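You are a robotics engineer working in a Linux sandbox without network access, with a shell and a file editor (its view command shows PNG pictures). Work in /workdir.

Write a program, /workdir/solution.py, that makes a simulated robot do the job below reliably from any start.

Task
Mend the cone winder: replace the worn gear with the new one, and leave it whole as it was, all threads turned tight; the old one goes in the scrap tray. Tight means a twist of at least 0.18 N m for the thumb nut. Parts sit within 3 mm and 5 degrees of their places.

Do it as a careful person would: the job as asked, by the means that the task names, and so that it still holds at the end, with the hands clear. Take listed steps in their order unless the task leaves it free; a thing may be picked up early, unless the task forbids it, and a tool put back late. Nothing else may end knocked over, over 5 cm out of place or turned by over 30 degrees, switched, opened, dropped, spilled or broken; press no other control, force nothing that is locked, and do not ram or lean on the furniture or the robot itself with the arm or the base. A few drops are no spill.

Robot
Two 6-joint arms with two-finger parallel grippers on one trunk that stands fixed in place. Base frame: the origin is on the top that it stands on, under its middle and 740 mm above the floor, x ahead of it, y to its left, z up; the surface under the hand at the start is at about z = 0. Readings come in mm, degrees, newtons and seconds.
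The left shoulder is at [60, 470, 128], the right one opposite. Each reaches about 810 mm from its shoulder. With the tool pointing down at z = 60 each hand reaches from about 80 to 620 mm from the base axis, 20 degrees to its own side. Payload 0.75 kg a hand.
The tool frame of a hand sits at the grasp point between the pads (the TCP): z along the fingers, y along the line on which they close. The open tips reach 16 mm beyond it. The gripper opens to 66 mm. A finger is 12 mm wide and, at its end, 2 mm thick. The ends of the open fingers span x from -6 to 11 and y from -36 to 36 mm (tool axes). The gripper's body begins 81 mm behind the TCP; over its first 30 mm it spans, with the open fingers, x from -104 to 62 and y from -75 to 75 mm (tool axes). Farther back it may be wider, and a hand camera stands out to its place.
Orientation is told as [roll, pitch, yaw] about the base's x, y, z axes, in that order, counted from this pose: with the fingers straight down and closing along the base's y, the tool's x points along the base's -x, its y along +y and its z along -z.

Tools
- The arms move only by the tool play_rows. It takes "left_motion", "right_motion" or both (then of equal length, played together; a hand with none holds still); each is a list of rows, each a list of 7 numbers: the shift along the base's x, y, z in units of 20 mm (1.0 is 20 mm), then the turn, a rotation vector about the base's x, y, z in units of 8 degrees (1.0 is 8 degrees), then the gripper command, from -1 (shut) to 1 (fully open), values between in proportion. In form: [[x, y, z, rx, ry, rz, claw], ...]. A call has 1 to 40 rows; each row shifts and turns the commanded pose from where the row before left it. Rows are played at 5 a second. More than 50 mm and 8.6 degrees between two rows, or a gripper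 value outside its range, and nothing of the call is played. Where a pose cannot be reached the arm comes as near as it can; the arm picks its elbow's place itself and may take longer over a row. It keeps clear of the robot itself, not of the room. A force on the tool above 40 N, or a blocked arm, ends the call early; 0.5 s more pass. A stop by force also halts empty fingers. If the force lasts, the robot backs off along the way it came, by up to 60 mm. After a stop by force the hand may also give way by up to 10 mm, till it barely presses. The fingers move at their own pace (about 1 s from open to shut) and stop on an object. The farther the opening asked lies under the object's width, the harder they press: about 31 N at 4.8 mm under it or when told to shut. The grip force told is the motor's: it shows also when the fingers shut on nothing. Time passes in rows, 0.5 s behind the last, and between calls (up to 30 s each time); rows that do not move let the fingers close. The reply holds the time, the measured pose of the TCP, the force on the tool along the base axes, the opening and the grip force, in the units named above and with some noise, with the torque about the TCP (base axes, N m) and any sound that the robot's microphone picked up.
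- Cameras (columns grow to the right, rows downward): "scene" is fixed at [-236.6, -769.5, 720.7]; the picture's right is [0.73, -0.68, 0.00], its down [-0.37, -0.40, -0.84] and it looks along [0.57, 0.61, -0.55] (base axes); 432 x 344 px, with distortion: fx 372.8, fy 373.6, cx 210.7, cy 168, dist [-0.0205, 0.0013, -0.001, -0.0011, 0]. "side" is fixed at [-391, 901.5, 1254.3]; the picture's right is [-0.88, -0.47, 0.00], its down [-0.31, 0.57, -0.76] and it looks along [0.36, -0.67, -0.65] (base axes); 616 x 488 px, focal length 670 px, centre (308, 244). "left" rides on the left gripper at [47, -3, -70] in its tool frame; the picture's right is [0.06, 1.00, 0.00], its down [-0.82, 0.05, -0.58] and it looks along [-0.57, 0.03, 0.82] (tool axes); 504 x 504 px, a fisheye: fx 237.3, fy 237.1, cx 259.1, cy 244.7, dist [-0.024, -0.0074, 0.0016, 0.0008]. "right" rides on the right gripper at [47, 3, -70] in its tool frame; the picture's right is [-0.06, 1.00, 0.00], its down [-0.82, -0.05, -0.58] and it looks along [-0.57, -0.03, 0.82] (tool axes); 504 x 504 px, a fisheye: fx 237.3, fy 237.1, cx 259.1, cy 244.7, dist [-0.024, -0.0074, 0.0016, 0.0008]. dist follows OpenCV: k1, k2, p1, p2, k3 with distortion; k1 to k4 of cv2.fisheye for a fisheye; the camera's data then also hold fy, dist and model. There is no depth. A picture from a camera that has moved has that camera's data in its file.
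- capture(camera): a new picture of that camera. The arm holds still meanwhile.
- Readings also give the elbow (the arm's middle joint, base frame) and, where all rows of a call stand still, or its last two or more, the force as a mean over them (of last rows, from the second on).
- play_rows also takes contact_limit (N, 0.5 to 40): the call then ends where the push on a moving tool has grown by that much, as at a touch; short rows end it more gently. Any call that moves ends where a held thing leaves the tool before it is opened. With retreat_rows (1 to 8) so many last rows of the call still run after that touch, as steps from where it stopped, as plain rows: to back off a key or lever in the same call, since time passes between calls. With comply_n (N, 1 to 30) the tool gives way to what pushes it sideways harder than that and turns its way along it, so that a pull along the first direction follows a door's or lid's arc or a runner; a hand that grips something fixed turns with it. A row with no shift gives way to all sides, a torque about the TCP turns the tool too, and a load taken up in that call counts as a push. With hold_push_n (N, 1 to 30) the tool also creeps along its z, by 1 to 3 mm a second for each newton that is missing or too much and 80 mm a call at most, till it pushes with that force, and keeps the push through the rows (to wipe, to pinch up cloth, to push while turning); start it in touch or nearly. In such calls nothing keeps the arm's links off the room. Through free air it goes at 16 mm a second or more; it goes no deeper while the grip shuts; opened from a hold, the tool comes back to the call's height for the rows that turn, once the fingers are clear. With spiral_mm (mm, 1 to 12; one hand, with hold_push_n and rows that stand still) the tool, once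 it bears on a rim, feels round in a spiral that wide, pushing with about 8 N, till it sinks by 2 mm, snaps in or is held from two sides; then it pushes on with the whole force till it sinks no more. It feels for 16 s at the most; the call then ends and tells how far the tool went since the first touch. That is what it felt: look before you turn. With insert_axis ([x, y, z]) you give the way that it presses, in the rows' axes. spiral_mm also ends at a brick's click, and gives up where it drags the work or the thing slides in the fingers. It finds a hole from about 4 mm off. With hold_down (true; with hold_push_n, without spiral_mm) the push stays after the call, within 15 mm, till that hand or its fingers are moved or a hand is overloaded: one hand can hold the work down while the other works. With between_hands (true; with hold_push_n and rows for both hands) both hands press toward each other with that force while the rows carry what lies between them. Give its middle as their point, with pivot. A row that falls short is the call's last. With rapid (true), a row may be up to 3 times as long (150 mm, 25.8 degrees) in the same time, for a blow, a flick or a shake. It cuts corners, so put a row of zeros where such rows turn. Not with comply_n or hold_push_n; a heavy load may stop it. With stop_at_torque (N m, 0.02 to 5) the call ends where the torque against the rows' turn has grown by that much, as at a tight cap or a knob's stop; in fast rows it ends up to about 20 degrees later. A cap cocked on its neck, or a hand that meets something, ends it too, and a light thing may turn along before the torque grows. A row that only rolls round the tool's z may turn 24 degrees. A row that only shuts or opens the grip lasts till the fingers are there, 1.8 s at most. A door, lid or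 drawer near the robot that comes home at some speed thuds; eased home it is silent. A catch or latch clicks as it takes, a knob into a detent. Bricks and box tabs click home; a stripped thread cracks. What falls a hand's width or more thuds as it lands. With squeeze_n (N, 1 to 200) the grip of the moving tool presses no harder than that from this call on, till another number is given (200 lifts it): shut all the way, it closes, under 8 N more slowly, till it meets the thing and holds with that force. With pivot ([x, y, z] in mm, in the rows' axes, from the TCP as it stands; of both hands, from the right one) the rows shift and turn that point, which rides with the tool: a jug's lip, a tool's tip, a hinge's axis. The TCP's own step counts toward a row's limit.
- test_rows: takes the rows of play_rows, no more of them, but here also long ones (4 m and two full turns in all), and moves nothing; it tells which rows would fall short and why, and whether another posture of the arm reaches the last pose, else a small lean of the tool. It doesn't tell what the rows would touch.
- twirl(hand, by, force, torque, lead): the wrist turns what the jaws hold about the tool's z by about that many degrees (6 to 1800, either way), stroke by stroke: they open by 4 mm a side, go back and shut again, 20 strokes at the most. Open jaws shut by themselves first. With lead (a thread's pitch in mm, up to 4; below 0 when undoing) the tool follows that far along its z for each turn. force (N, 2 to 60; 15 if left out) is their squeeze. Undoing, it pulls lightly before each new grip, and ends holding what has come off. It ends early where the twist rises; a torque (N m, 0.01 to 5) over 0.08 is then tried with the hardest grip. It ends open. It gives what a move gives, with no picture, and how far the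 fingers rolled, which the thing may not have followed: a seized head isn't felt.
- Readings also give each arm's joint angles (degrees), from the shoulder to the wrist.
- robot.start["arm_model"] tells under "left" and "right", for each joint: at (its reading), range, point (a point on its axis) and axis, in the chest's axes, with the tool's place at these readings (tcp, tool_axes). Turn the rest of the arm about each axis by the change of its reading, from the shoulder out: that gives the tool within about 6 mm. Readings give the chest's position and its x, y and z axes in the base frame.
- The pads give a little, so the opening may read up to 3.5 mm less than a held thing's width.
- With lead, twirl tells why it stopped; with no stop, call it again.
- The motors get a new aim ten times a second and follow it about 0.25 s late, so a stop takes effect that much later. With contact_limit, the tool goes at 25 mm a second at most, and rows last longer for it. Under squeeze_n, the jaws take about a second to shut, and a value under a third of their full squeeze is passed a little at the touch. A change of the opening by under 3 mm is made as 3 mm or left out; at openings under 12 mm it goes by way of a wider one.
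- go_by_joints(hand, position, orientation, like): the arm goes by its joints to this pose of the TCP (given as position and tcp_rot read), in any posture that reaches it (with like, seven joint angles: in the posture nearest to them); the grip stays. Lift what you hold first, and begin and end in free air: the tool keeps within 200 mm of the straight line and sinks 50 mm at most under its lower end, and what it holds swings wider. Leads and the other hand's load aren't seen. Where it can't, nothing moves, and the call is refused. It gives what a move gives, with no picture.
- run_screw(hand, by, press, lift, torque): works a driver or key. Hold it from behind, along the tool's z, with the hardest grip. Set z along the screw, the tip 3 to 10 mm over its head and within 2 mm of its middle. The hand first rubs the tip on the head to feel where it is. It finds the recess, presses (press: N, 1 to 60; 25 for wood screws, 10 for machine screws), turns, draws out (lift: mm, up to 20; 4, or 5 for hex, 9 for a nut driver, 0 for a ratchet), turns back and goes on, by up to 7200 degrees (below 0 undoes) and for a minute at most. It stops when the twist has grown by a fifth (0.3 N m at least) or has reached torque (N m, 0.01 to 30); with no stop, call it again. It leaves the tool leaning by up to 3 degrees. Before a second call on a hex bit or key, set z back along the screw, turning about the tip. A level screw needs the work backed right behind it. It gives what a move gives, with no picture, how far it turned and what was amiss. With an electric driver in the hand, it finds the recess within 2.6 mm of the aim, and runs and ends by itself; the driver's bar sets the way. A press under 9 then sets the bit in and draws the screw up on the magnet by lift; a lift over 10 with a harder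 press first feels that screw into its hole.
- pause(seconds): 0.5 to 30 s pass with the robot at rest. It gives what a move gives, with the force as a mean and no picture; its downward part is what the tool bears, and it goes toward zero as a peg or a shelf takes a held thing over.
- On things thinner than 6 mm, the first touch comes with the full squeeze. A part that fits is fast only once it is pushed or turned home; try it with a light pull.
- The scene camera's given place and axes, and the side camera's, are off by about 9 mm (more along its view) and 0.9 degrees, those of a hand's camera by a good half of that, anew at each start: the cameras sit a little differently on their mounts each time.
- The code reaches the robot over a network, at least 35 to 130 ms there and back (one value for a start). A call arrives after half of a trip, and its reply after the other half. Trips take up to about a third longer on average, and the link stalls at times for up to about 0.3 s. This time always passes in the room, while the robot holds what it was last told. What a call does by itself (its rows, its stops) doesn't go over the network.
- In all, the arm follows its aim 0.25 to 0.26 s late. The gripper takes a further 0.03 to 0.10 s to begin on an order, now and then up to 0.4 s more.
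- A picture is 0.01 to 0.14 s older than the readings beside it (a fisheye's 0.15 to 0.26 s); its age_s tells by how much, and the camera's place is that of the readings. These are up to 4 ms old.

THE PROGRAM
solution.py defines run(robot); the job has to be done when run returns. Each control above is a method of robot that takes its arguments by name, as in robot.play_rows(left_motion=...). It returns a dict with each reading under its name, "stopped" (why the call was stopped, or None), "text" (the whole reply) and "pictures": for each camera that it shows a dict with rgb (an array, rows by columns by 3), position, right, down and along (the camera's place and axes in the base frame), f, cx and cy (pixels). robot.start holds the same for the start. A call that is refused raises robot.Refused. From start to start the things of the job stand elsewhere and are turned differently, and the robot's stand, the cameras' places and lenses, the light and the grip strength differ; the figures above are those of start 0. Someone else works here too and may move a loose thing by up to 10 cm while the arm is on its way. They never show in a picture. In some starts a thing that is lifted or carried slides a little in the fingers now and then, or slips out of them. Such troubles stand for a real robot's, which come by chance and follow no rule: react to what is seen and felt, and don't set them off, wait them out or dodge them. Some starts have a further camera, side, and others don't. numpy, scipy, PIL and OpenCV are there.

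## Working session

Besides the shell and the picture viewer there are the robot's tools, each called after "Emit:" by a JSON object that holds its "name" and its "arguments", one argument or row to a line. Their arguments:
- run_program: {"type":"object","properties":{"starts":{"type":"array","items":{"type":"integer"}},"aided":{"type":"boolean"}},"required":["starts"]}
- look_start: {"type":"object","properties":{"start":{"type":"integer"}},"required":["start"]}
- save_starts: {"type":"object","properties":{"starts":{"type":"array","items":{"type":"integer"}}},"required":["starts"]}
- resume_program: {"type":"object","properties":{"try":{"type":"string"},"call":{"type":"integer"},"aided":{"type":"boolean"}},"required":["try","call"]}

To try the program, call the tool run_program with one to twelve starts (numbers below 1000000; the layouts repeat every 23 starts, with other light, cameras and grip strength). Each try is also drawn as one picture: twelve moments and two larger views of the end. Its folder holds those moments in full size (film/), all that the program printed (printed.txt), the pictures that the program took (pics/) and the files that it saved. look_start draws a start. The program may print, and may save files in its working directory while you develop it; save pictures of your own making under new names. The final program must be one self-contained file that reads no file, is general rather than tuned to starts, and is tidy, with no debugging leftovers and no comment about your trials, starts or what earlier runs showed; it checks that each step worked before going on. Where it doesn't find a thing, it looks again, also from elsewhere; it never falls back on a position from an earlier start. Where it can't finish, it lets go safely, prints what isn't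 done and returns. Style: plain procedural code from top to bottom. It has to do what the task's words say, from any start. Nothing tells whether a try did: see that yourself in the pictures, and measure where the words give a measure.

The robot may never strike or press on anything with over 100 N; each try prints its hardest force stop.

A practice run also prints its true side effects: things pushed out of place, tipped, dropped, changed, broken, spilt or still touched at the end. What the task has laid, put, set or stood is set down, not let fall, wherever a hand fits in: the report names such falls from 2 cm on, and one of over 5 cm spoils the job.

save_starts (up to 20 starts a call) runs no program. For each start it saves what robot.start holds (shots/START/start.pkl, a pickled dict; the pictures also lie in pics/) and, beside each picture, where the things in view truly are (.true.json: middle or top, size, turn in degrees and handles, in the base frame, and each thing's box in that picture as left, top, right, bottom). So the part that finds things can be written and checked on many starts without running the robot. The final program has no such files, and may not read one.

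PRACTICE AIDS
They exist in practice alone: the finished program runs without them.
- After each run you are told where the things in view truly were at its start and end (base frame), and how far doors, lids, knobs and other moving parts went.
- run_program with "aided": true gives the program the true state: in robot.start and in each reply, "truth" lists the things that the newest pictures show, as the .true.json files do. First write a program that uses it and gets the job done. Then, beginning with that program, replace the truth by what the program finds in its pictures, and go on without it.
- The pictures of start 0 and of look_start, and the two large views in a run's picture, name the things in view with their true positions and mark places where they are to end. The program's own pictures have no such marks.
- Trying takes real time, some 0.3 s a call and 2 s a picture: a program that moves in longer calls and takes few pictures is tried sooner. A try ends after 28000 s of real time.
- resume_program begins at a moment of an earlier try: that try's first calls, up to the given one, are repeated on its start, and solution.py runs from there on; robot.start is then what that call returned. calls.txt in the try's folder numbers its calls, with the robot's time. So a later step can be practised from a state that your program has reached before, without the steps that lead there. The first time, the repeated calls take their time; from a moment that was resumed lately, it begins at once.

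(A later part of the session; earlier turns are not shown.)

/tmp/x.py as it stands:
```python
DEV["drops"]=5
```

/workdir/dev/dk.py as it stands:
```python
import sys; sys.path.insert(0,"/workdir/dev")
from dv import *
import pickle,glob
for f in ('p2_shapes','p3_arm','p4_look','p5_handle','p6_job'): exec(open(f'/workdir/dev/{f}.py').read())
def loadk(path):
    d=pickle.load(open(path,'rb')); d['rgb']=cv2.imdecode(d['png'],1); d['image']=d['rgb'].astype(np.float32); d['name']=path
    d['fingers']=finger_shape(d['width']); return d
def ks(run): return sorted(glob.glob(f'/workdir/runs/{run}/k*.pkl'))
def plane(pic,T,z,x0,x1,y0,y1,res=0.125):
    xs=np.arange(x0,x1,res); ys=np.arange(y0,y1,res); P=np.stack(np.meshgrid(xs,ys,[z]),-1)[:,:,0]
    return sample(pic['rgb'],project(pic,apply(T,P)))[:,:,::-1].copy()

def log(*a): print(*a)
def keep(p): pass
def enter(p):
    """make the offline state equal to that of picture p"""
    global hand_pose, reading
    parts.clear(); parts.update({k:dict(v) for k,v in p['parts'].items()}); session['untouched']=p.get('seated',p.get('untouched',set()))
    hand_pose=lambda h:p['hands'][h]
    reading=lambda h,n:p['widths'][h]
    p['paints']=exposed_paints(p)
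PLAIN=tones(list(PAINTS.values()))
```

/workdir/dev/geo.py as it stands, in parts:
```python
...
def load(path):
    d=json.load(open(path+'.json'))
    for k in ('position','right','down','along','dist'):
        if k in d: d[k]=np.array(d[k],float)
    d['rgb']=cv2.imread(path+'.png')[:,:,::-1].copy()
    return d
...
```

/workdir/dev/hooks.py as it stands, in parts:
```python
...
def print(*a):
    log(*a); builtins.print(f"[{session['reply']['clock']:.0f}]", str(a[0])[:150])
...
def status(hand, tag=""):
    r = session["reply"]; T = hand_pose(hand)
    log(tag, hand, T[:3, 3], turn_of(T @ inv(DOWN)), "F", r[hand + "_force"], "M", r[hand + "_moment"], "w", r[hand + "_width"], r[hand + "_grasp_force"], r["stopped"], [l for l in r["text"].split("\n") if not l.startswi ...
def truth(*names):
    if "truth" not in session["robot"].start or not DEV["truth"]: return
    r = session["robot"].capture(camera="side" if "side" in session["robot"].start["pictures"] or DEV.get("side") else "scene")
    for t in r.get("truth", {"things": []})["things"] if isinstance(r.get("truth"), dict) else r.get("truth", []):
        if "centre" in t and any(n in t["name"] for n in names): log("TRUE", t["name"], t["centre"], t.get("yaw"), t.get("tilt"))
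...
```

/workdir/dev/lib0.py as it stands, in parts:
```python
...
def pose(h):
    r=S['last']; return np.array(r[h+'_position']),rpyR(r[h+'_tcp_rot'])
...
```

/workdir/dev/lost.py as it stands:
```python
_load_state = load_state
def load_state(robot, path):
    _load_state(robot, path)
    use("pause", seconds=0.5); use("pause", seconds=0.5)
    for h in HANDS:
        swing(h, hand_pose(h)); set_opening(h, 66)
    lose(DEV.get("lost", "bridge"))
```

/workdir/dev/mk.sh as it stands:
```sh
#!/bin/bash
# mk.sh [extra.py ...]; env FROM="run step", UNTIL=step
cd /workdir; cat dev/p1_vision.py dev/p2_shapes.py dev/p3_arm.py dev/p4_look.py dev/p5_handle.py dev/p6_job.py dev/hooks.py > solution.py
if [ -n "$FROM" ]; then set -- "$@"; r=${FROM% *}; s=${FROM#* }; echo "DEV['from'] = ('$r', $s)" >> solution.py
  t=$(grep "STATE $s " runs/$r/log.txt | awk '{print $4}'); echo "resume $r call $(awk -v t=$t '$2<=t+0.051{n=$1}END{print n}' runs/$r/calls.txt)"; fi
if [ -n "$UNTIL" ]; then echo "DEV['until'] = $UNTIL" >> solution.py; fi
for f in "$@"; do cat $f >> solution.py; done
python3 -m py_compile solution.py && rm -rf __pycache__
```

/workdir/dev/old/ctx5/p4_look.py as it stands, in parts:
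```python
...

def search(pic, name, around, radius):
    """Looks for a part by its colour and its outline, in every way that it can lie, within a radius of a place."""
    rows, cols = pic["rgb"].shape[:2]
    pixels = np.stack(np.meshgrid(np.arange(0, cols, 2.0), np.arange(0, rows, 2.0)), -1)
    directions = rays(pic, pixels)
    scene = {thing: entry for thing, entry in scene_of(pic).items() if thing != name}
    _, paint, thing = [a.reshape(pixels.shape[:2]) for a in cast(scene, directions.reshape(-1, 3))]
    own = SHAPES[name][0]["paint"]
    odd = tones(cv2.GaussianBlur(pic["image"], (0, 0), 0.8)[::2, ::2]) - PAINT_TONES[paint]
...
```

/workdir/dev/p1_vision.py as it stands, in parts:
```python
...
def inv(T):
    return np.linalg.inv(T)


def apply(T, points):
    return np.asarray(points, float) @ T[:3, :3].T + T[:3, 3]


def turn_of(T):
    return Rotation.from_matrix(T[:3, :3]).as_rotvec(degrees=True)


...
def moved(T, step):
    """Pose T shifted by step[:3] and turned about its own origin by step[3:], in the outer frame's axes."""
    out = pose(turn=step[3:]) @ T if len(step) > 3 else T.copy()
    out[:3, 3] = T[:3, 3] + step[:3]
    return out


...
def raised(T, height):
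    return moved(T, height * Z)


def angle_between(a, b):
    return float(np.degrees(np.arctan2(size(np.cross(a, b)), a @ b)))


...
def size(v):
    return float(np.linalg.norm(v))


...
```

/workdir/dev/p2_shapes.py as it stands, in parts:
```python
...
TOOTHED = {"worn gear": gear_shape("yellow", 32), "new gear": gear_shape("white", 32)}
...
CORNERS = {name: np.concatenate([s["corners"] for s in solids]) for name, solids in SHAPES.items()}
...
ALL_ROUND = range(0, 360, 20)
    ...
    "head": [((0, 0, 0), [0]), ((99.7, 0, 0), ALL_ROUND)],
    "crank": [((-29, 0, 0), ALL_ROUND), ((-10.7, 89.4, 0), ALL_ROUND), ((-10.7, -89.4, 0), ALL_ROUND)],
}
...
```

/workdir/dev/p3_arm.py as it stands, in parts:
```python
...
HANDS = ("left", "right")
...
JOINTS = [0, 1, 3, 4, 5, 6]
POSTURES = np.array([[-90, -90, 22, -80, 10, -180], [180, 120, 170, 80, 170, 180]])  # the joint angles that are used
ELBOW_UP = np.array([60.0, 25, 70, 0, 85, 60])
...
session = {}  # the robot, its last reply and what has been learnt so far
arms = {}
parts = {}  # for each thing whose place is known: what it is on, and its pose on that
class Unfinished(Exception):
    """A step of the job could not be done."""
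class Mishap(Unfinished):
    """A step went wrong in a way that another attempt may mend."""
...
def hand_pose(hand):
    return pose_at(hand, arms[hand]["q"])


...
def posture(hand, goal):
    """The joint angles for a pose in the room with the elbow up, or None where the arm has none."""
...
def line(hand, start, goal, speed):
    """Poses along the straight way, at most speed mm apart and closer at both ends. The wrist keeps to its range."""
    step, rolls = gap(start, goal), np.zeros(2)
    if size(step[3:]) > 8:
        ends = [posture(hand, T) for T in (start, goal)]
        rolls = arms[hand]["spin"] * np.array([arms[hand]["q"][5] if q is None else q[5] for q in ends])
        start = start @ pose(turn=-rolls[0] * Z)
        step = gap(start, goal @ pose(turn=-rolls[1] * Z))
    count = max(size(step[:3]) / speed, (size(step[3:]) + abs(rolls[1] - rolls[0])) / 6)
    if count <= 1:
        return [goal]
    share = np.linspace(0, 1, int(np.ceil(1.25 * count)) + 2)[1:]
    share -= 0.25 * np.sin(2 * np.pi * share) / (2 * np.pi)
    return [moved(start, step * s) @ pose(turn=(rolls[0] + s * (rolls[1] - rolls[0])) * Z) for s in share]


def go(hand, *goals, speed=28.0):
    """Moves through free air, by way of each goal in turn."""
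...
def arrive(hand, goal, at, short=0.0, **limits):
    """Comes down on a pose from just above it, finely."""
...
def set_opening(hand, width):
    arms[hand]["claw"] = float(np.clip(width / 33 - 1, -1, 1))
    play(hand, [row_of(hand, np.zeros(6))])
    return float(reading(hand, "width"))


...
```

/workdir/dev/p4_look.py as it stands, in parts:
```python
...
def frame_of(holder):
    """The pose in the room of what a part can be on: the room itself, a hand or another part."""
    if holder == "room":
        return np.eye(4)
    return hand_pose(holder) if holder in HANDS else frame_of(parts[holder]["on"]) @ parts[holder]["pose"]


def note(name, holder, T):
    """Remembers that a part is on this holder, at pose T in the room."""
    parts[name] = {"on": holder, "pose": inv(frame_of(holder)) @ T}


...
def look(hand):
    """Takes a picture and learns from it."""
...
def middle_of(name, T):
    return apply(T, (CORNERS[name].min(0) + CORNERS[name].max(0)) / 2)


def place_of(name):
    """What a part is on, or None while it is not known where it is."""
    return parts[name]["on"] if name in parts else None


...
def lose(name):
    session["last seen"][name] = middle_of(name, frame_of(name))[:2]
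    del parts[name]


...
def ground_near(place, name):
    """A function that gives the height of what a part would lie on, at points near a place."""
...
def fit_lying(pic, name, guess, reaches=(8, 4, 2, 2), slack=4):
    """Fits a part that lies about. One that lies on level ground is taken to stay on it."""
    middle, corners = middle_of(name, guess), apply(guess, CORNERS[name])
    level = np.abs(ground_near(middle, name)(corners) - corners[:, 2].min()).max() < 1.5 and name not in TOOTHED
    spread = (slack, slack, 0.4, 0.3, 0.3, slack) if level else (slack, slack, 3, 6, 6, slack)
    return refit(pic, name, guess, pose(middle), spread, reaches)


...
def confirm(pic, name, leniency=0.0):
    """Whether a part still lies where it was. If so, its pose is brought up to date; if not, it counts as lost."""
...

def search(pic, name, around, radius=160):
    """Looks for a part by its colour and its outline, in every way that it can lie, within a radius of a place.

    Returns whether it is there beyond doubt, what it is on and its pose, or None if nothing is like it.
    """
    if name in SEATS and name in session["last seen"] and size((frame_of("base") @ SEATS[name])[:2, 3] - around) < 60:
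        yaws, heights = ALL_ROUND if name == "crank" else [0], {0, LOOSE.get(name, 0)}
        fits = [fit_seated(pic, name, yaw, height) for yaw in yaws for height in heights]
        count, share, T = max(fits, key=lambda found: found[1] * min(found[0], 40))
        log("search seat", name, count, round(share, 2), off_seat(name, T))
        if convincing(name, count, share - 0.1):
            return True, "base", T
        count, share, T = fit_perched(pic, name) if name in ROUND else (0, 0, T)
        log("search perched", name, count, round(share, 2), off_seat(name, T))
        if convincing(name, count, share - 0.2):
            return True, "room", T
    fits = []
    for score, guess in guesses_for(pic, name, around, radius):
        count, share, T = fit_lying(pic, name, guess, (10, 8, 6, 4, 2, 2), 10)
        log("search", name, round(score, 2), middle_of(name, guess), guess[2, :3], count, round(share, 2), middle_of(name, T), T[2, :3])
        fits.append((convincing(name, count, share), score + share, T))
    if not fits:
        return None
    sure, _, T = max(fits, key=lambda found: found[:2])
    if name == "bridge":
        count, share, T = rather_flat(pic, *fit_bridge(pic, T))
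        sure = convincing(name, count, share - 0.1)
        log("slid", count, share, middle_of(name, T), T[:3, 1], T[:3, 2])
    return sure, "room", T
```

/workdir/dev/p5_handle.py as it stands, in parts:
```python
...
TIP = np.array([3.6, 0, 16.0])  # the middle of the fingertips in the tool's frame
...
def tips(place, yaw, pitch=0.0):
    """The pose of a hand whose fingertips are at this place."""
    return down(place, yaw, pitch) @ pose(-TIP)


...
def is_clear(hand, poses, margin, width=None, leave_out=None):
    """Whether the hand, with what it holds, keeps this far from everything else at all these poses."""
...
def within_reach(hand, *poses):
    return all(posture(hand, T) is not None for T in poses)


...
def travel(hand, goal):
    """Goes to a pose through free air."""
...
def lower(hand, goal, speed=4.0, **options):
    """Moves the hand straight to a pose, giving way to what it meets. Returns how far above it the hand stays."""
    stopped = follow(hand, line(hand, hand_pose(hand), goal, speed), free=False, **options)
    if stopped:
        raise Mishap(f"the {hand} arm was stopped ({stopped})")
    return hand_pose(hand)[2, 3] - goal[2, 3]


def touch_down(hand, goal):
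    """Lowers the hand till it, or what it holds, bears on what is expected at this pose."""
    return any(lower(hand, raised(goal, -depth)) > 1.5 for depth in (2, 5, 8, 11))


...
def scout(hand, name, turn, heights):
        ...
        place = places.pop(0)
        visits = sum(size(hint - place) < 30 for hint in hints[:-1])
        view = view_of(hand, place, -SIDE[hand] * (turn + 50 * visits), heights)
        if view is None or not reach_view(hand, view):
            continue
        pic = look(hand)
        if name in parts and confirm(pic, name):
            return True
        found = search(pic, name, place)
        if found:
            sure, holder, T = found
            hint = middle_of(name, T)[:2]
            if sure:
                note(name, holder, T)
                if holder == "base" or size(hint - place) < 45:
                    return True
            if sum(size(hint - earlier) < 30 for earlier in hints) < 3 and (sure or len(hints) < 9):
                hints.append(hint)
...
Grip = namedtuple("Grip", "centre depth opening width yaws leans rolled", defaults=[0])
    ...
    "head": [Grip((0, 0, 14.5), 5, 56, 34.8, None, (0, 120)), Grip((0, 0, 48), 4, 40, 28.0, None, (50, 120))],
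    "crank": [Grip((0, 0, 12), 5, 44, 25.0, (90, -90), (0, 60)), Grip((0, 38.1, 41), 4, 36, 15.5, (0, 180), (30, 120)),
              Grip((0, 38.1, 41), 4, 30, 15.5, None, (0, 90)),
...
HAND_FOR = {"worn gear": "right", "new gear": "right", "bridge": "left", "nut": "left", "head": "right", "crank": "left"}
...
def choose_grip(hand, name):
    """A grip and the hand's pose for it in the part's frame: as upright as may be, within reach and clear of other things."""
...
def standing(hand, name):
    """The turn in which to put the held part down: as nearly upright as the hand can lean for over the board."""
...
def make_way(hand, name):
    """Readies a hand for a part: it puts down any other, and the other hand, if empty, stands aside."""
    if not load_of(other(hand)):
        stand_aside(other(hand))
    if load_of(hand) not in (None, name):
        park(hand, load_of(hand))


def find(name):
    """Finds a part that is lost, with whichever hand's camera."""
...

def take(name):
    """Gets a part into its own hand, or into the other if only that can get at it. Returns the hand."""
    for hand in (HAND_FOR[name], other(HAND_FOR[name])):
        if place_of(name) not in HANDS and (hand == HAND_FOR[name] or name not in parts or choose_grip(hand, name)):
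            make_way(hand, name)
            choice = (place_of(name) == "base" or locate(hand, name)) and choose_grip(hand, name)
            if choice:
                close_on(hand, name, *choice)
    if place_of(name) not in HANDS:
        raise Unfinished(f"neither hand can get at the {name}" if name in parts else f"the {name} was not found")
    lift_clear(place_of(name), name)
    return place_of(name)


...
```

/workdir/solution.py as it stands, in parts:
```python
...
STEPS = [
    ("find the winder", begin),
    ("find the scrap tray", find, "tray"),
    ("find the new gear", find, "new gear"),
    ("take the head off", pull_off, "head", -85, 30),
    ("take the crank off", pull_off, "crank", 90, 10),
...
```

```bash
cd /workdir/dev; python3 - <<'E'
import re
def sub(f,a,b):
    s=open(f).read(); assert s.count(a)==1,(f,a,s.count(a)); open(f,'w').write(s.replace(a,b))
sub('p2_shapes.py','''    "crank": [((-29, 0, 0), ALL_ROUND), ((-10.7, 89.4, 0), ALL_ROUND), ((-10.7, -89.4, 0), ALL_ROUND)],''',
 '''    "crank": [(tilt, ALL_ROUND) for tilt in ((-29, 0, 0), (-10.7, 89.4, 0), (-10.7, -89.4, 0), (148, 0, 0))],''')
sub('p5_handle.py','''Grip((0, 0, 12), 5, 44, 25.0, (90, -90), (0, 60)), Grip((0, 38.1''','''Grip((0, 0, 12), 5, 44, 25.0, (90, -90), (0, 180)), Grip((0, 38.1''')
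sub('p3_arm.py','''    if size(step[3:]) > 8:
        ends = [posture(hand, T) for T in (start, goal)]
        rolls = arms[hand]["spin"] * np.array([arms[hand]["q"][5] if q is None else q[5] for q in ends])
''','''    wrist = np.array([arms[hand]["q"][5] if q is None else q[5] for q in (posture(hand, start), posture(hand, goal))])
    if size(step[3:]) > 8 or np.ptp(wrist) > 180:
        rolls = arms[hand]["spin"] * wrist
''')
sub('p5_handle.py','''        found = search(pic, name, place)
''','''        found = search(pic, name, place, 60 if hints and place is hints[-1] else 160)
''')
sub('p4_look.py','def search(pic, name, around, radius=160):','def search(pic, name, around, radius):')
sub('p5_handle.py','''def take(name):''','''def draw_out(hand):
    """Draws the bridge sideways from the winder, with the corner of the shut fingertips in its middle hole."""
    T = frame_of("bridge")
    away = 30 * T[:3, 0] * np.sign(T[:3, 0] @ (T - frame_of("base"))[:3, 3])
    for yaw, pitch in ((90, 30), (-90, 30), (90, -30), (-90, -30)):
        at = T @ tips((0, 0, 10), yaw, pitch) @ pose((2.5 * np.sign(pitch), 0, 0))
        above = at @ pose(-50 * Z)
        if is_clear(hand, [at, above], 2, 1, "bridge") and within_reach(hand, at, above, moved(above, away)):
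            make_way(hand, "bridge")
            set_opening(hand, 0)
            travel(hand, above)
            look(hand)
            arrive(hand, raised(at, 4), TIP, across=0.8)
            touch_down(hand, at)
            lower(hand, moved(hand_pose(hand), away - 2 * Z), 3)
            status(hand, "drawn"); truth("bridge")
            go(hand, moved(above, away), speed=12)
            lose("bridge")
            raise Mishap("the bridge lay too near the winder to be gripped")


def take(name):''')
sub('p5_handle.py','''    if place_of(name) not in HANDS:
        raise Unfinished(f"neither hand''','''    if name == "bridge" and place_of(name) == "room":
        draw_out(HAND_FOR[name])
    if place_of(name) not in HANDS:
        raise Unfinished(f"neither hand''')
E
cat > e47.py <<'E'
exec(open("/workdir/dev/dk.py").read())
import time as _t
np.set_printoptions(precision=2, suppress=True, linewidth=200)
def log(*a):
    if a[0]!='search': print('     ',*a)
for pitch in (30,-30):
    at=tips((0,0,10),90,pitch)@pose((2.5*np.sign(pitch),0,0))
    print(pitch,apply(at,[TIP+(x,0,0) for x in (-4.95,0,4.95)]))
for run,n,idx,name in (('073_start671',4,(19,20,21,22),'crank'),('073_start660',12,(94,95,96),'crank')):
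    a,p,*s=pickle.load(open(f'/workdir/runs/{run}/state_{n}.pkl','rb')); arms.update(a); session.update(*s)
    K={int(k.split('_')[-1][:-4]):k for k in ks(run)}
    for i in idx:
        p=loadk(K[i]); enter(p); t=_t.time(); session['last seen'][name]=0
        if name not in parts:
            f=search(p,name,(hand_pose(p['hand'])@pose((35,0,0)))[:2,3],160)
            if not f: print('none'); continue
            note(name,f[1],f[2]); print(f[:2])
        print(confirm(p,name))
        if name not in parts: continue
        c=choose_grip(p['hand'],name); print(run,i,c and (c[0],(frame_of(name)@c[1])[:3,3],angle_between(c[1][:3,2],-Z),angle_between((frame_of(name)@c[1])[:3,2],-Z)),round(_t.time()-t,1))
        if c:
            parts[name]={'on':'left','pose':inv(c[1])}; arms['left']['grip']=c[0]
            T,st=standing('left',name); print('   standing',turn_of(T),st)
E
python3 e47.py
```

```text
30 [[ 0.    2.12  8.78]
 [-0.   -2.17 11.25]
 [-0.   -6.45 13.73]]
-30 [[ 0.    6.45 13.72]
 [ 0.    2.17 11.25]
 [-0.   -2.12  8.77]]
(True, 'room')
      nudged crank 48 0.56 48 0.56 [ 0. -0.  0.  0. -0.  0.]
      confirm crank 48 0.56 [ 65.02 191.73  38.94] [ 25.42 -16.57 -48.6 ] [ 0.    0.01 -0.    0.    0.01 -0.04]
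True
073_start671 19 (Grip(centre=(0, 0, 12), depth=5, opening=44, width=25.0, yaws=(90, -90), leans=(0, 180), rolled=0), array([ 73.65, 186.11,  39.64]), 110.0, 38.01908264083184) 1.2
   standing [67. -0.  0.] False
(False, 'room')
      nudged crank 51 0.49 50 0.48 [-0.01 -0.01 -0.    0.   -0.    0.01]
      confirm crank 51 0.49 [ 64.   191.17  38.94] [ 25.78 -16.05 -48.59] [ 0.06  0.12 -0.   -0.01 -0.   -0.15]
False
(False, 'room')
      nudged crank 50 0.5 50 0.5 [-0.02 -0.03  0.   -0.   -0.    0.02]
      confirm crank 50 0.5 [ 64.21 191.72  38.94] [ 25.67 -16.23 -48.59] [ 0.03  0.05 -0.   -0.01  0.   -0.07]
False
(False, 'room')
      nudged crank 53 0.53 53 0.53 [ 0.02  0.05  0.    0.   -0.   -0.06]
      confirm crank 53 0.53 [ 65.15 191.73  38.93] [ 25.54 -16.43 -48.59] [ 0.05  0.08 -0.01 -0.    0.   -0.1 ]
False
(True, 'room')
      confirm crank 76 0.99 [ 60.85 218.96  38.17] [ 29.55   6.89 -48.61] [ 0.12  0.29 -0.78 -1.21 -1.06 -0.17]
True
073_start660 94 (Grip(centre=(0, 0, 12), depth=5, opening=44, width=25.0, yaws=(90, -90), leans=(0, 180), rolled=0), array([ 62.99, 220.03,  38.82]), 150.0, 7.2097513612105075) 1.2
   standing [109.  -0.   0.] False
(True, 'room')
      confirm crank 106 1.0 [ 60.4  218.9   37.68] [ 31.18   7.37 -47.51] [-0.13  0.09 -0.39 -0.52 -0.54 -0.05]
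True
073_start660 95 (Grip(centre=(0, 0, 12), depth=5, opening=44, width=25.0, yaws=(90, -90), leans=(0, 180), rolled=0), array([ 63.36, 220.39,  38.74]), 145.0, 7.5455639165104555) 1.4
   standing [103.  -0.   0.] False
(True, 'room')
      confirm crank 101 1.0 [ 60.17 218.52  37.36] [ 31.49   7.08 -47.34] [-0.12  0.07 -0.47 -0.46 -0.55 -0.06]
True
073_start660 96 (Grip(centre=(0, 0, 12), depth=5, opening=44, width=25.0, yaws=(90, -90), leans=(0, 180), rolled=0), array([ 63.13, 220.02,  38.44]), 145.0, 7.929972065659229) 1.1
   standing [103.  -0.   0.] False
```

```bash
cd /workdir/dev; python3 - <<'E'
def sub(f,a,b):
    s=open(f).read(); assert s.count(a)==1,(f,a,s.count(a)); open(f,'w').write(s.replace(a,b))
sub('p5_handle.py','tips((0, 0, 10), yaw, pitch) @ pose((2.5 * np.sign(pitch), 0, 0))','tips((0, 0, 8.5), yaw, pitch) @ pose((3.4 * np.sign(pitch), 0, 0))')
sub('p5_handle.py','arrive(hand, raised(at, 4), TIP, across=0.8)','arrive(hand, raised(at, 5), TIP, across=0.8)')
sub('p4_look.py','''    """Fits a part that lies about. One that lies on level ground is taken to stay on it."""
    middle, corners = middle_of(name, guess), apply(guess, CORNERS[name])
    level = np.abs(ground_near(middle, name)(corners) - corners[:, 2].min()).max() < 1.5 and name not in TOOTHED
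''','''    """Fits a part that lies about. One that lies firmly on level ground is taken to stay on it."""
    middle, corners = middle_of(name, guess), apply(guess, CORNERS[name])
    may_lean = name in TOOTHED or (name == "crank" and guess[2, 2] < -0.5)
    level = np.abs(ground_near(middle, name)(corners) - corners[:, 2].min()).max() < 1.5 and not may_lean
''')
E
python3 e47.py | sed -n 7,32p
cd ..; grep -n "" runs/073_start669/calls.txt | awk '$2>=428 && $2<=448' | cut -c1-80;  grep -n "" runs/073_start671/calls.txt | awk '$2>=214 && $2<=235' | cut -c1-80; grep "STATE\|STEP" runs/073_start669/log.txt | tail -3; awk -F'[][]' '$2>=431 && $2<=447' runs/073_start669/log.txt | grep route;  awk -F'[][]' '$2>=215 && $2<=235' runs/073_start671/log.txt | grep route; cat dev/hooks.py
```

```text
(True, 'room')
      nudged crank 52 0.59 55 0.62 [ 0.02  0.02 -0.09 -0.33  0.1   0.09]
      confirm crank 52 0.59 [ 65.27 191.87  38.52] [ 23.93 -18.13 -48.81] [ 0.19  0.11 -0.32 -1.48  0.93  0.46]
True
073_start671 19 (Grip(centre=(0, 0, 12), depth=5, opening=44, width=25.0, yaws=(90, -90), leans=(0, 180), rolled=0), array([ 78.66, 183.22,  34.65]), 110.0, 38.647798949531456) 1.1
   standing [61.  0. -0.] False
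(True, 'room')
      nudged crank 85 0.8 92 0.87 [ 0.1   0.05  0.08 -1.52  1.17  0.58]
      confirm crank 85 0.8 [ 64.32 192.26  38.37] [ 23.21 -21.89 -47.6 ] [ 0.24  0.61 -0.24 -4.77  2.55  1.13]
True
073_start671 20 (Grip(centre=(0, 0, 12), depth=5, opening=44, width=25.0, yaws=(90, -90), leans=(0, 180), rolled=0), array([ 77.92, 183.78,  34.91]), 109.99999999999999, 38.046206896455935) 0.8
   standing [61.  0. -0.] False
(True, 'room')
      nudged crank 82 0.77 103 0.95 [ 0.11  0.22 -0.04 -2.79  1.76  0.86]
      confirm crank 103 0.95 [ 64.4  192.86  37.85] [ 22.45 -23.74 -47.07] [ 0.28  0.76 -0.49 -7.51  4.17  2.07]
True
073_start671 21 (Grip(centre=(0, 0, 12), depth=5, opening=44, width=25.0, yaws=(90, -90), leans=(0, 180), rolled=0), array([ 78.02, 184.37,  34.48]), 110.0, 38.49578273881381) 0.8
   standing [61.  0. -0.] False
(True, 'room')
      nudged crank 65 0.66 70 0.69 [ 0.04  0.09 -0.01 -1.64  1.02  0.62]
      confirm crank 65 0.66 [ 65.29 192.19  38.26] [ 23.79 -20.07 -48.11] [ 0.16  0.2  -0.15 -2.72  1.74  0.86]
True
073_start671 22 (Grip(centre=(0, 0, 12), depth=5, opening=44, width=25.0, yaws=(90, -90), leans=(0, 180), rolled=0), array([ 78.79, 183.61,  34.68]), 109.99999999999999, 37.92563677355666) 1.0
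   standing [61.  0. -0.] False
(True, 'room')
      confirm crank 76 0.99 [ 60.85 218.96  38.17] [ 29.55   6.89 -48.61] [ 0.12  0.29 -0.78 -1.21 -1.06 -0.17]
222:222 428.0 s play_rows
223:223 429.3 s play_rows
224:224 430.9 s play_rows
225:225 431.0 s capture
226:226 431.8 s play_rows
227:227 432.6 s play_rows
228:228 433.9 s play_rows
229:229 435.3 s play_rows
230:230 437.1 s play_rows
231:231 441.9 s play_rows
232:232 442.9 s play_rows
233:233 447.1 s play_rows
234:234 447.6 s capture
103:103 215.4 s play_rows
104:104 216.9 s play_rows
105:105 218.5 s play_rows
106:106 218.6 s capture
107:107 219.5 s play_rows
108:108 220.3 s play_rows
109:109 221.7 s play_rows
110:110 223.1 s play_rows
111:111 224.9 s play_rows
112:112 233.7 s play_rows
[219] STEP 6 take_nut_off left
[404] STATE 6 403.5
[404] STEP 7 take_bridge_off left
[437] route left [ 10.  36. 155.] [ 20. 230. 195.] 45 at 195 14
[443] route left [ 20. 230. 196.] [ 11.  65. 190.] 90 at 196 14
[447] route left [ 10.  65. 191.] [ 70.  59. 190.] 90 at 191 14
[225] route left [  8. 208. 170.] [ 20. 230. 195.] 45 at 195 14


import pickle
np.set_printoptions(precision=2, suppress=True, linewidth=200)
KEPT = []
DEV = {"from": None, "step": 0, "truth": True, "until": None}
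import builtins
def log(*a):
    with open("log.txt", "a") as f: builtins.print(f"[{session['reply']['clock']:.0f}]", *a, file=f)
def print(*a):
    log(*a); builtins.print(f"[{session['reply']['clock']:.0f}]", str(a[0])[:150])
def keep(pic):
    n = len(KEPT); KEPT.append(n)
    d = {k: v for k, v in pic.items() if k not in ("image", "fingers", "rgb")}
    d["png"] = cv2.imencode(".png", pic["rgb"])[1]
    d["width"] = float(reading(pic["hand"], "width")); d["parts"] = {k: dict(v) for k, v in parts.items()}; d["clock"] = session["reply"]["clock"]
    d["widths"] = {h: float(reading(h, "width")) for h in HANDS}; d["untouched"] = set(session["untouched"]); d["q"] = arms[pic["hand"]]["q"]; d["hands"] = {h: hand_pose(h) for h in HANDS}; d["truth"] = session["reply"].get("truth")
    pickle.dump(d, open(f"k{session['reply']['clock']:06.1f}_{n}.pkl", "wb"))
def status(hand, tag=""):
    r = session["reply"]; T = hand_pose(hand)
    log(tag, hand, T[:3, 3], turn_of(T @ inv(DOWN)), "F", r[hand + "_force"], "M", r[hand + "_moment"], "w", r[hand + "_width"], r[hand + "_grasp_force"], r["stopped"], [l for l in r["text"].split("\n") if not l.startswith(("left_", "right_", "chest", "clock", "left joints", "right joints", "truth"))])
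def truth(*names):
    if "truth" not in session["robot"].start or not DEV["truth"]: return
    r = session["robot"].capture(camera="side" if "side" in session["robot"].start["pictures"] or DEV.get("side") else "scene")
    for t in r.get("truth", {"things": []})["things"] if isinstance(r.get("truth"), dict) else r.get("truth", []):
        if "centre" in t and any(n in t["name"] for n in names): log("TRUE", t["name"], t["centre"], t.get("yaw"), t.get("tilt"))
def save_state(tag):
    pickle.dump(({h: {**a, "grip": tuple(a["grip"])} for h, a in arms.items()}, parts, {k: v for k, v in session.items() if k not in ("robot", "reply")}), open(f"state_{tag}.pkl", "wb")); log("STATE", tag, session["reply"]["clock"])
TRACE = []
_use = use
def use(tool, **arguments):
    r = _use(tool, **arguments)
    TRACE.append({"tool": tool, "args": arguments, "reply": {k: v for k, v in r.items() if k not in ("pictures", "truth")}, "q": {h: arms[h]["q"].copy() for h in HANDS}, "true": {h: hand_pose(h) for h in HANDS}, "aim": {h: arms[h]["aim"].copy() for h in HANDS}})
    return r
def save_trace():
    pickle.dump((TRACE, {h: {**a, "grip": None} for h, a in arms.items()}), open("trace.pkl", "wb"))
def load_state(robot, path):
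    session.update(robot=robot, reply=robot.start)
    a, p, *s = pickle.load(open(path, "rb")); arms.update(a); parts.update(p); session.update(*s)
    for h in HANDS: arms[h]["grip"] = Grip(*arms[h]["grip"])
_persist = persist
def persist(step, *arguments):
    DEV["step"] += 1
    if DEV["from"] and DEV["step"] <= DEV["from"][1]: return
    if DEV["until"] and DEV["step"] > DEV["until"]: return
    if step is not begin: log("STEP", DEV["step"], step.__name__, *arguments)
    _persist(step, *arguments); save_state(DEV["step"])
_run = run
def run(robot):
    global set_up_arm
    if DEV["from"]:
        set_up_arm = lambda h: h == "right" and load_state(robot, f"/workdir/runs/{DEV['from'][0]}/state_{DEV['from'][1]}.pkl")
    try: _run(robot)
    finally: save_trace()
def mean_force(hand):
    play(hand, [row_of(hand, np.zeros(6))] * 3); return session["reply"].get(hand + "_mean force")
```

```bash
cd /workdir; echo 'DEV["lost"]="bridge"' > /tmp/x.py; FROM="073_start669 6" UNTIL=7 dev/mk.sh dev/lost.py /tmp/x.py
```

```text
resume 073_start669 call 207
```

Emit:
{"name": "resume_program", "arguments": {
  "try": "073_start669",
  "call": 231,
  "aided": true
}}

```text
start 669: the program ran to its end; ended at 546 s after 55 calls; force stops 0; side effects: winder bridge is still touched; picture: runs/074_start669/film.png
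truly, at the start (base frame, mm): drive gear middle [255.0, 82.0, 58.0], turned -90.0 degrees; spindle gear middle [255.0, -40.0, 58.0], turned -90.0 degrees; new gear middle [234.0, -227.0, 23.0], turned 104.0 degrees; bridge plate middle [255.0, 30.0, 62.0], turned -90.0 degrees; thumb nut middle [255.0, 10.0, 75.0], turned -90.0 degrees; winding head middle [255.0, -40.0, 104.0], turned -90.0 degrees; winder crank middle [255.0, 99.0, 96.0], turned -90.0 degrees; worn gear middle [255.0, 10.0, 44.0], turned -84.0 degrees; scrap tray top [270.0, -340.0, 15.0], turned -90.0 degrees; cone winder base middle [255.0, 30.0, 44.0], turned -90.0 degrees; cone winder project board middle [320.0, -70.0, 6.0], turned -90.0 degrees; scrap tray middle [270.0, -340.0, 22.0], turned -90.0 degrees; cone winder leaflet middle [584.0, -412.0, 133.0], turned -90.0 degrees; blue t-shirt middle [422.0, 421.0, 34.0], its own corners (two of the hem, then the upper outer ends) [[422.0, 352.0, 2.0], [422.0, 409.0, 1.0], [516.0, 450.0, 1.0], [340.0, 362.0, 5.0]], the middle of its top edge [427.0, 512.0, 2.0], 21% lying open
truly, at the end (base frame, mm): drive gear middle [255.0, 81.0, 58.0], turned -91.0 degrees; spindle gear middle [255.0, -41.0, 58.0], turned -89.0 degrees; new gear middle [234.0, -227.0, 23.0], turned 104.0 degrees; bridge plate middle [384.0, 131.0, 16.0], turned -90.0 degrees; thumb nut middle [324.0, 220.0, 19.0], turned -56.0 degrees; winding head middle [355.0, -156.0, 46.0], turned -94.0 degrees; winder crank middle [251.0, 218.0, 33.0], turned -1.0 degrees; worn gear middle [255.0, 9.0, 44.0], turned -84.0 degrees; scrap tray top [270.0, -340.0, 15.0], turned -90.0 degrees; cone winder base middle [255.0, 29.0, 44.0], turned -90.0 degrees; scrap tray middle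 [270.0, -340.0, 22.0], turned -90.0 degrees; cone winder project board middle [320.0, -70.0, 6.0], turned -90.0 degrees; paper tape roll middle [650.0, 220.0, 8.0], turned -90.0 degrees; blue t-shirt middle [422.0, 421.0, 34.0], its own corners (two of the hem, then the upper outer ends) [[422.0, 352.0, 2.0], [422.0, 409.0, 1.0], [516.0, 450.0, 1.0], [340.0, 362.0, 5.0]], the middle of its top edge [427.0, 512.0, 2.0], 21% lying open; cone winder leaflet middle [584.0, -412.0, 133.0], turned -90.0 degrees; yarn cake middle [630.0, 430.0, 30.0], turned -70.0 degrees
[491] Mishap: the bridge lay too near the winder to be gripped
[546] The cone winder is mended, and the worn gear is in the scrap tray.
```

```bash
cd /workdir; grep -v "search \|look " runs/074_start669/log.txt | cut -c1-200 | head -30; echo 'DEV["lost"]="crank"' > /tmp/x.py; FROM="073_start671 4" UNTIL=5 dev/mk.sh dev/lost.py /tmp/x.py; cat >> solution.py <<'E'
STEPS[4] = ("x", fetch, "crank")
E
```

```text
[448] STEP 7 take_bridge_off left
[449] route left [ 19. 231. 196.] [  0.  54. 190.] 90 at 196 14
[453] slid 193 1.0 [69.66 23.75 16.03] [-0.  1. -0.] [0. 0. 1.]
[453] route left [ -0.  55. 191.] [ 70.  59. 190.] 90 at 191 14
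[461] confirm bridge 236 1.0 [69.72  3.66 11.15] [ 0.    0.02 57.3 ] [-0.01 -0.09  0.02 -0.02 -0.01 -0.04]
[465] route left [ 69.  59. 191.] [70. 31. 80.] -90 at 191 14
[483] trim 2 [0.8  0.25 0.21] [-0.04 -0.17 -0.68 -0.07]
[489] drawn left [97.8   3.21 36.99] [-24.19 -23.47 -87.6 ] F [-3.9, 3.3, 1.3] M [-0.03, -0.02, 0.07] w 0.0 22.9 None []
[489] TRUE bridge plate [347.0, 33.0, 16.0] -83.0 180
[491] Mishap: the bridge lay too near the winder to be gripped
[497] route left [100.  31. 114.] [ 20. 230. 195.] 45 at 195 14
[507] route left [ 21. 231. 195.] [ 70.  59. 190.] 90 at 195 14
[511] slid 305 1.0 [91.75 22.84 16.07] [-0.12  0.99 -0.  ] [-0.  0.  1.]
[517] route left [ 71.  59. 196.] [92. 17. 84.] 97 at 136 14
[521] confirm bridge 281 1.0 [94.35  2.93 11.11] [-0.    0.04 57.3 ] [ 0.14 -0.07 -0.06 -0.04  0.   -0.02]
[523] confirm bridge 265 1.0 [94.3   2.92 11.18] [ 0.    0.05 57.3 ] [-0.05 -0.    0.07 -0.    0.01  0.03]
[536] trim 7 [0.85 0.32 0.21] [ 0.38  0.18 -1.08  0.11]
[538] shut bridge left [91.5  25.65 31.15] [ 8.37 -7.17 96.68] F [0.4, -3.1, 2.9] M [0.02, -0.03, 0.03] w 29.4 33.5 None []
[539] grip bridge 239 1.0 [-0.05  0.43 -0.05  0.02 -0.    0.09] 10
[539] route left [92. 25. 41.] [130. 123.  47.] 90 at 67 14
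[542] grip bridge 229 0.95 [ 0.01  0.01  0.02 -0.    0.    0.  ] 10
[545] down bridge left [130.7  123.65  31.27] [ 8.08 -7.67 89.7 ] F [0.8, 0.3, 7.6] M [0.1, -0.1, -0.04] w 29.4 32.7 None []
[546] STATE 7 545.7
[546] The cone winder is mended, and the worn gear is in the scrap tray.
resume 073_start671 call 76
```

Emit:
{"name": "resume_program", "arguments": {
  "try": "073_start671",
  "call": 112,
  "aided": true
}}

```text
start 671: the program ran to its end; ended at 523 s after 123 calls; force stops 0; side effects: winder crank is still touched; picture: runs/075_start671/film.png
truly, at the start (base frame, mm): drive gear middle [255.0, 82.0, 58.0], turned -90.0 degrees; spindle gear middle [255.0, -40.0, 58.0], turned -90.0 degrees; new gear middle [186.0, -207.0, 23.0], turned 177.0 degrees; bridge plate middle [255.0, 30.0, 62.0], turned -90.0 degrees; thumb nut middle [255.0, 10.0, 75.0], turned -90.0 degrees; winding head middle [255.0, -40.0, 104.0], turned -90.0 degrees; winder crank middle [255.0, 99.0, 96.0], turned -90.0 degrees; worn gear middle [255.0, 10.0, 44.0], turned -84.0 degrees; scrap tray top [270.0, -340.0, 15.0], turned -90.0 degrees; cone winder base middle [255.0, 30.0, 44.0], turned -90.0 degrees; cone winder project board middle [320.0, -70.0, 6.0], turned -90.0 degrees; scrap tray middle [270.0, -340.0, 22.0], turned -90.0 degrees; paper tape roll middle [650.0, 220.0, 8.0], turned -90.0 degrees; blue t-shirt middle [422.0, 421.0, 34.0], its own corners (two of the hem, then the upper outer ends) [[422.0, 352.0, 2.0], [422.0, 409.0, 1.0], [516.0, 450.0, 1.0], [340.0, 362.0, 5.0]], the middle of its top edge [427.0, 512.0, 2.0], 21% lying open; cone winder leaflet middle [586.0, -409.0, 133.0], turned -89.0 degrees; ribbon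 reel middle [640.0, 315.0, 11.0], turned -20.0 degrees
truly, at the end (base frame, mm): drive gear middle [255.0, 82.0, 58.0], turned -90.0 degrees; spindle gear middle [255.0, -40.0, 58.0], turned -90.0 degrees; new gear middle [186.0, -207.0, 23.0], turned 177.0 degrees; bridge plate middle [255.0, 30.0, 62.0], turned -90.0 degrees; thumb nut middle [255.0, 10.0, 75.0], turned -90.0 degrees; winding head middle [356.0, -155.0, 46.0], turned -90.0 degrees; winder crank middle [249.0, 207.0, 45.0], turned 87.0 degrees; worn gear middle [255.0, 10.0, 44.0], turned -84.0 degrees; scrap tray top [270.0, -340.0, 15.0], turned -90.0 degrees; cone winder base middle [255.0, 30.0, 44.0], turned -90.0 degrees; scrap tray middle [270.0, -340.0, 22.0], turned -90.0 degrees; cone winder project board middle [320.0, -70.0, 6.0], turned -90.0 degrees; blue t-shirt middle [422.0, 421.0, 34.0], its own corners (two of the hem, then the upper outer ends) [[422.0, 352.0, 2.0], [422.0, 409.0, 1.0], [516.0, 450.0, 1.0], [340.0, 362.0, 5.0]], the middle of its top edge [427.0, 512.0, 2.0], 21% lying open; cone winder leaflet middle [586.0, -409.0, 133.0], turned -89.0 degrees; ribbon reel middle [640.0, 315.0, 11.0], turned -20.0 degrees; paper tape roll middle [650.0, 220.0, 8.0], turned -90.0 degrees
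[335] Mishap: the left arm was stopped on its way (out of reach)
[379] Mishap: the left arm was stopped on its way (out of reach)
[424] Mishap: the left arm was stopped on its way (out of reach)
[523] The cone winder is mended, and the worn gear is in the scrap tray.
```

```bash
cd /workdir; grep -v "search \|look \|nudged" runs/075_start671/log.txt | cut -c1-170 | head -70; python3 - <<'E'
import pickle,numpy as np
np.set_printoptions(precision=1,suppress=True)
T,a=pickle.load(open('/workdir/runs/075_start671/trace.pkl','rb'))
for t in T:
    if 'out of reach' in t['reply']['text']:
        print([l for l in t['reply']['text'].split('\n') if 'reach' in l], t['q']['left'], t['reply']['left_position'], t['reply']['left_tcp_rot'])
print(a['left']['range'])
E
```

```text
[240] STEP 5 fetch crank
[241] route left [ 17. 223. 195.] [ -0. 124. 154.] 90 at 195 14
[247] route left [ -2. 124. 152.] [ 63. 209. 154.] 90 at 154 14
[254] route left [ 62. 208. 153.] [108. 169.  78.] -31 at 113 14
[264] confirm crank 83 0.78 [ 64.39 192.24  39.22] [ 22.29 -22.86 -47.58] [-0.16  0.24  0.67 -5.35  3.28  1.72]
[266] confirm crank 90 0.89 [ 63.86 192.67  38.47] [ 21.87 -25.35 -46.5 ] [-0.53  0.43 -0.75 -3.47  0.99  0.93]
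[275] trim 4 [0.26 0.61 0.45] [-0.58 -0.34  0.77 -0.47]
[276] shut crank left [ 78.09 184.46  34.42] [ -3.71  39.3  -31.56] F [0.8, 0.4, 0.2] M [0.06, 0.08, -0.01] w 25.1 30.7 None []
[278] grip crank 78 0.92 [-2.9  -0.47  9.29 -6.34 -0.09 -0.56] 110
[278] route left [ 78. 185.  43.] [ 14. 208.  57.] -180 at 57 14
[288] grip crank 75 0.94 [-0.27 -0.06  0.18 -0.04  0.11 -0.07] 110
[291] down crank left [ 14.04 208.83  42.27] [ 77.92   6.15 160.05] F [3.4, 2.2, 10.3] M [0.12, 0.14, -0.05] w 23.8 30.8 None []
[296] route left [ 50. 211.  69.] [ -5. 246. 154.] 90 at 154 14
[316] route left [ -5. 246. 155.] [-23. 281. 130.] 90 at 155 14
[317] confirm crank 104 0.87 [ -4.35 219.86  23.35] [-52.92  21.96  -0.11] [ 0.13 -0.2   0.18 -0.47  0.58 -0.39]
[319] route left [-25. 280. 129.] [-64. 292.  73.] 157 at 129 14
[335] Mishap: the left arm was stopped on its way (out of reach)
[340] route left [-66. 293. 106.] [ 20. 230. 195.] 45 at 195 14
[356] route left [ 21. 230. 196.] [-23. 281. 130.] 90 at 196 14
[360] confirm crank 103 0.88 [ -4.23 219.55  23.69] [-52.89  22.03   0.36] [ 0.12 -0.31  0.34 -0.96  0.9  -0.07]
[362] route left [-21. 281. 128.] [-63. 293.  73.] 157 at 128 14
[377] confirm crank 121 0.91 [ -4.11 218.61  23.15] [-52.87  22.07   0.99] [ 0.11 -0.94 -0.54  0.25  0.58 -0.04]
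[379] Mishap: the left arm was stopped on its way (out of reach)
[384] route left [-64. 295. 103.] [ 20. 230. 195.] 45 at 195 14
[400] route left [ 19. 231. 194.] [-23. 279. 130.] 90 at 194 14
[404] confirm crank 122 0.91 [ -4.11 219.61  22.11] [-52.69  22.22   3.58] [ 0.01  1.   -1.04  0.51  2.6  -0.19]
[406] route left [-23. 281. 128.] [-60. 292.  74.] 158 at 128 14
[422] confirm crank 124 0.93 [ -3.56 218.66  23.1 ] [-52.75  22.25   2.49] [ 0.54 -0.95  0.99 -0.91 -0.8   0.03]
[424] Mishap: the left arm was stopped on its way (out of reach)
[429] route left [-56. 293.  98.] [ 20. 230. 195.] 45 at 195 14
[445] route left [ 20. 231. 195.] [-22. 279. 130.] 90 at 195 14
[448] confirm crank 123 0.92 [ -4.31 219.48  22.16] [-52.54  22.43   4.46] [-0.74  0.82 -0.93  0.24  2.04 -0.21]
[450] route left [-21. 281. 128.] [-57. 292.  75.] -22 at 128 14
[457] confirm crank 77 0.75 [ -2.59 218.63  22.79] [-52.92  21.85   2.26] [ 1.72 -0.86  0.63  1.49 -3.02  0.54]
[460] confirm crank 68 0.84 [ -2.57 218.57  23.51] [-52.85  22.12   0.44] [ 0.03 -0.05  0.72 -0.36 -1.82 -0.29]
[467] trim 3 [1.05 0.71 0.3 ] [-0.23  1.16 -1.4   1.25]
[469] shut crank left [-30.23 272.29  31.48] [-13.46 -37.74 -20.95] F [0.0, 0.9, -0.8] M [-0.03, -0.04, -0.03] w 16.2 30.8 None []
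[470] grip crank 29 0.72 [-0.37 -0.05 -0.86  0.03 -0.84 -0.02] 51
[470] route left [-28. 272.  45.] [-16. 189.  73.] 180 at 83 14
[481] grip crank 35 0.83 [ 0.15  0.06 -0.38 -0.01 -0.29  0.06] 51
[486] down crank left [-15.36 187.57  54.72] [-77.78  -1.08 161.52] F [-0.7, -1.9, 6.6] M [0.2, -0.07, 0.11] w 16.2 31.2 None []
[492] route left [-43. 186.  78.] [ -4. 244. 154.] 90 at 154 14
[508] route left [ -3. 244. 155.] [ -6. 232. 130.] 90 at 155 14
[510] confirm crank 109 0.91 [ -4.87 224.46  17.51] [ -1.04 -26.77  50.65] [-0.22  0.23  0.48  0.54  0.03  0.11]
[511] route left [ -5. 233. 130.] [ -6. 208.  93.] 88 at 130 14
[514] confirm crank 83 0.92 [ -4.85 223.92  17.74] [ -1.27 -25.44  51.33] [ 0.02 -0.54  0.23 -1.5  -0.25 -0.03]
[516] confirm crank 78 0.85 [ -4.91 224.    17.66] [ -0.98 -25.27  51.42] [-0.06  0.08 -0.09 -0.19  0.36 -0.05]
[520] trim 1 [0.83 0.24 0.5 ] [ 0.33 -0.08 -0.87  0.12]
[521] shut crank left [ -4.83 220.48  40.89] [ 8.62 -8.9  87.1 ] F [-0.1, 0.2, 0.8] M [0.02, -0.06, 0.0] w 25.0 31.1 None []
[523] grip crank 87 0.88 [-0.23  0.08 -0.17 -0.01 -0.29  0.16] 15
[523] STATE 5 522.8
[523] The cone winder is mended, and the worn gear is in the scrap tray.
["left hand out of reach, approached as far as the arm can: row 29 (row 29: the arm would meet the robot's body; short by 4.0 mm and 0.0 degrees)"] [  70.7  -39.3  161.4  -38.    37.  -100.8] [194.3, 311.0, 73.4] [7.7, 33.4, 164.3]
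["left hand out of reach, approached as far as the arm can: row 1 (row 1: the arm would meet the robot's body; short by 5.0 mm and 1.0 degrees)"] [  67.2  -39.3  162.   -36.2   33.7 -104.3] [197.9, 311.0, 71.1] [9.3, 33.1, 165.0]
["left hand out of reach, approached as far as the arm can: row 2 (row 2: the arm would meet the robot's body; short by 7.0 mm and 0.0 degrees)"] [  61.5  -35.9  160.7  -28.3   30.4 -114.7] [202.0, 309.2, 63.5] [9.4, 29.5, 164.9]
[[ -90.  -90.   22.  -80.   10. -172.]
 [ 172.   67.  170.   80.  123.  172.]]
```

```bash
cd /workdir; python3 - <<'E'
import pickle,numpy as np,glob
np.set_printoptions(precision=1,suppress=True,linewidth=200)
for f in sorted(glob.glob('runs/0[5-7]*/trace.pkl')):
    try: T,a=pickle.load(open(f,'rb'))
    except Exception as e: continue
    if not T: continue
    m=[max(t['q'][h][2] for t in T) for h in ('left','right')]
    o=[(round(t['reply']['clock']),[l[l.find('(')+1:][:60] for l in t['reply']['text'].split('\n') if 'reach' in l][0],t['q']['left' if 'left hand out' in t['reply']['text'] else 'right']) for t in T if 'out of reach' in t['reply']['text']]
    if max(m)>148 or o: print(f[5:18],np.array(m),o[:3])
E
```

```text
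050_start400/ [151.6 139.6] []
053_start607/ [151.6 139.5] []
053_start611/ [150.5 139.9] []
066_start630/ [150.6 138.8] []
068_start639/ [149.  138.2] []
069_start653/ [151.4 139.8] []
075_start671/ [163.2 100.4] [(335, "row 29: the arm would meet the robot's body; short by 4.0 mm", array([  70.7,  -39.3,  161.4,  -38. ,   37. , -100.8])), (379, "row 1: the arm would meet the robot's body; short by 5.0 mm ", array([  67.2,  -39.3,  162. ,  -36.2,   33.7, -104.3])), (424, "row 2: the arm would meet the robot's body; short by 7.0 mm ", array([  61.5,  -35.9,  160.7,  -28.3,   30.4, -114.7]))]
```

```bash
cd /workdir; sed -i 's/\[180, 120, 170, 80, 170, 180\]/[180, 120, 154, 80, 170, 180]/' dev/p3_arm.py; grep -n POSTURES dev/p3_arm.py | head -1; mkdir -p dev/old/ctx15a; cp dev/p?_*.py dev/old/ctx15a/; dev/mk.sh
```

```text
8:POSTURES = np.array([[-90, -90, 22, -80, 10, -180], [180, 120, 154, 80, 170, 180]])  # the joint angles that are used
```

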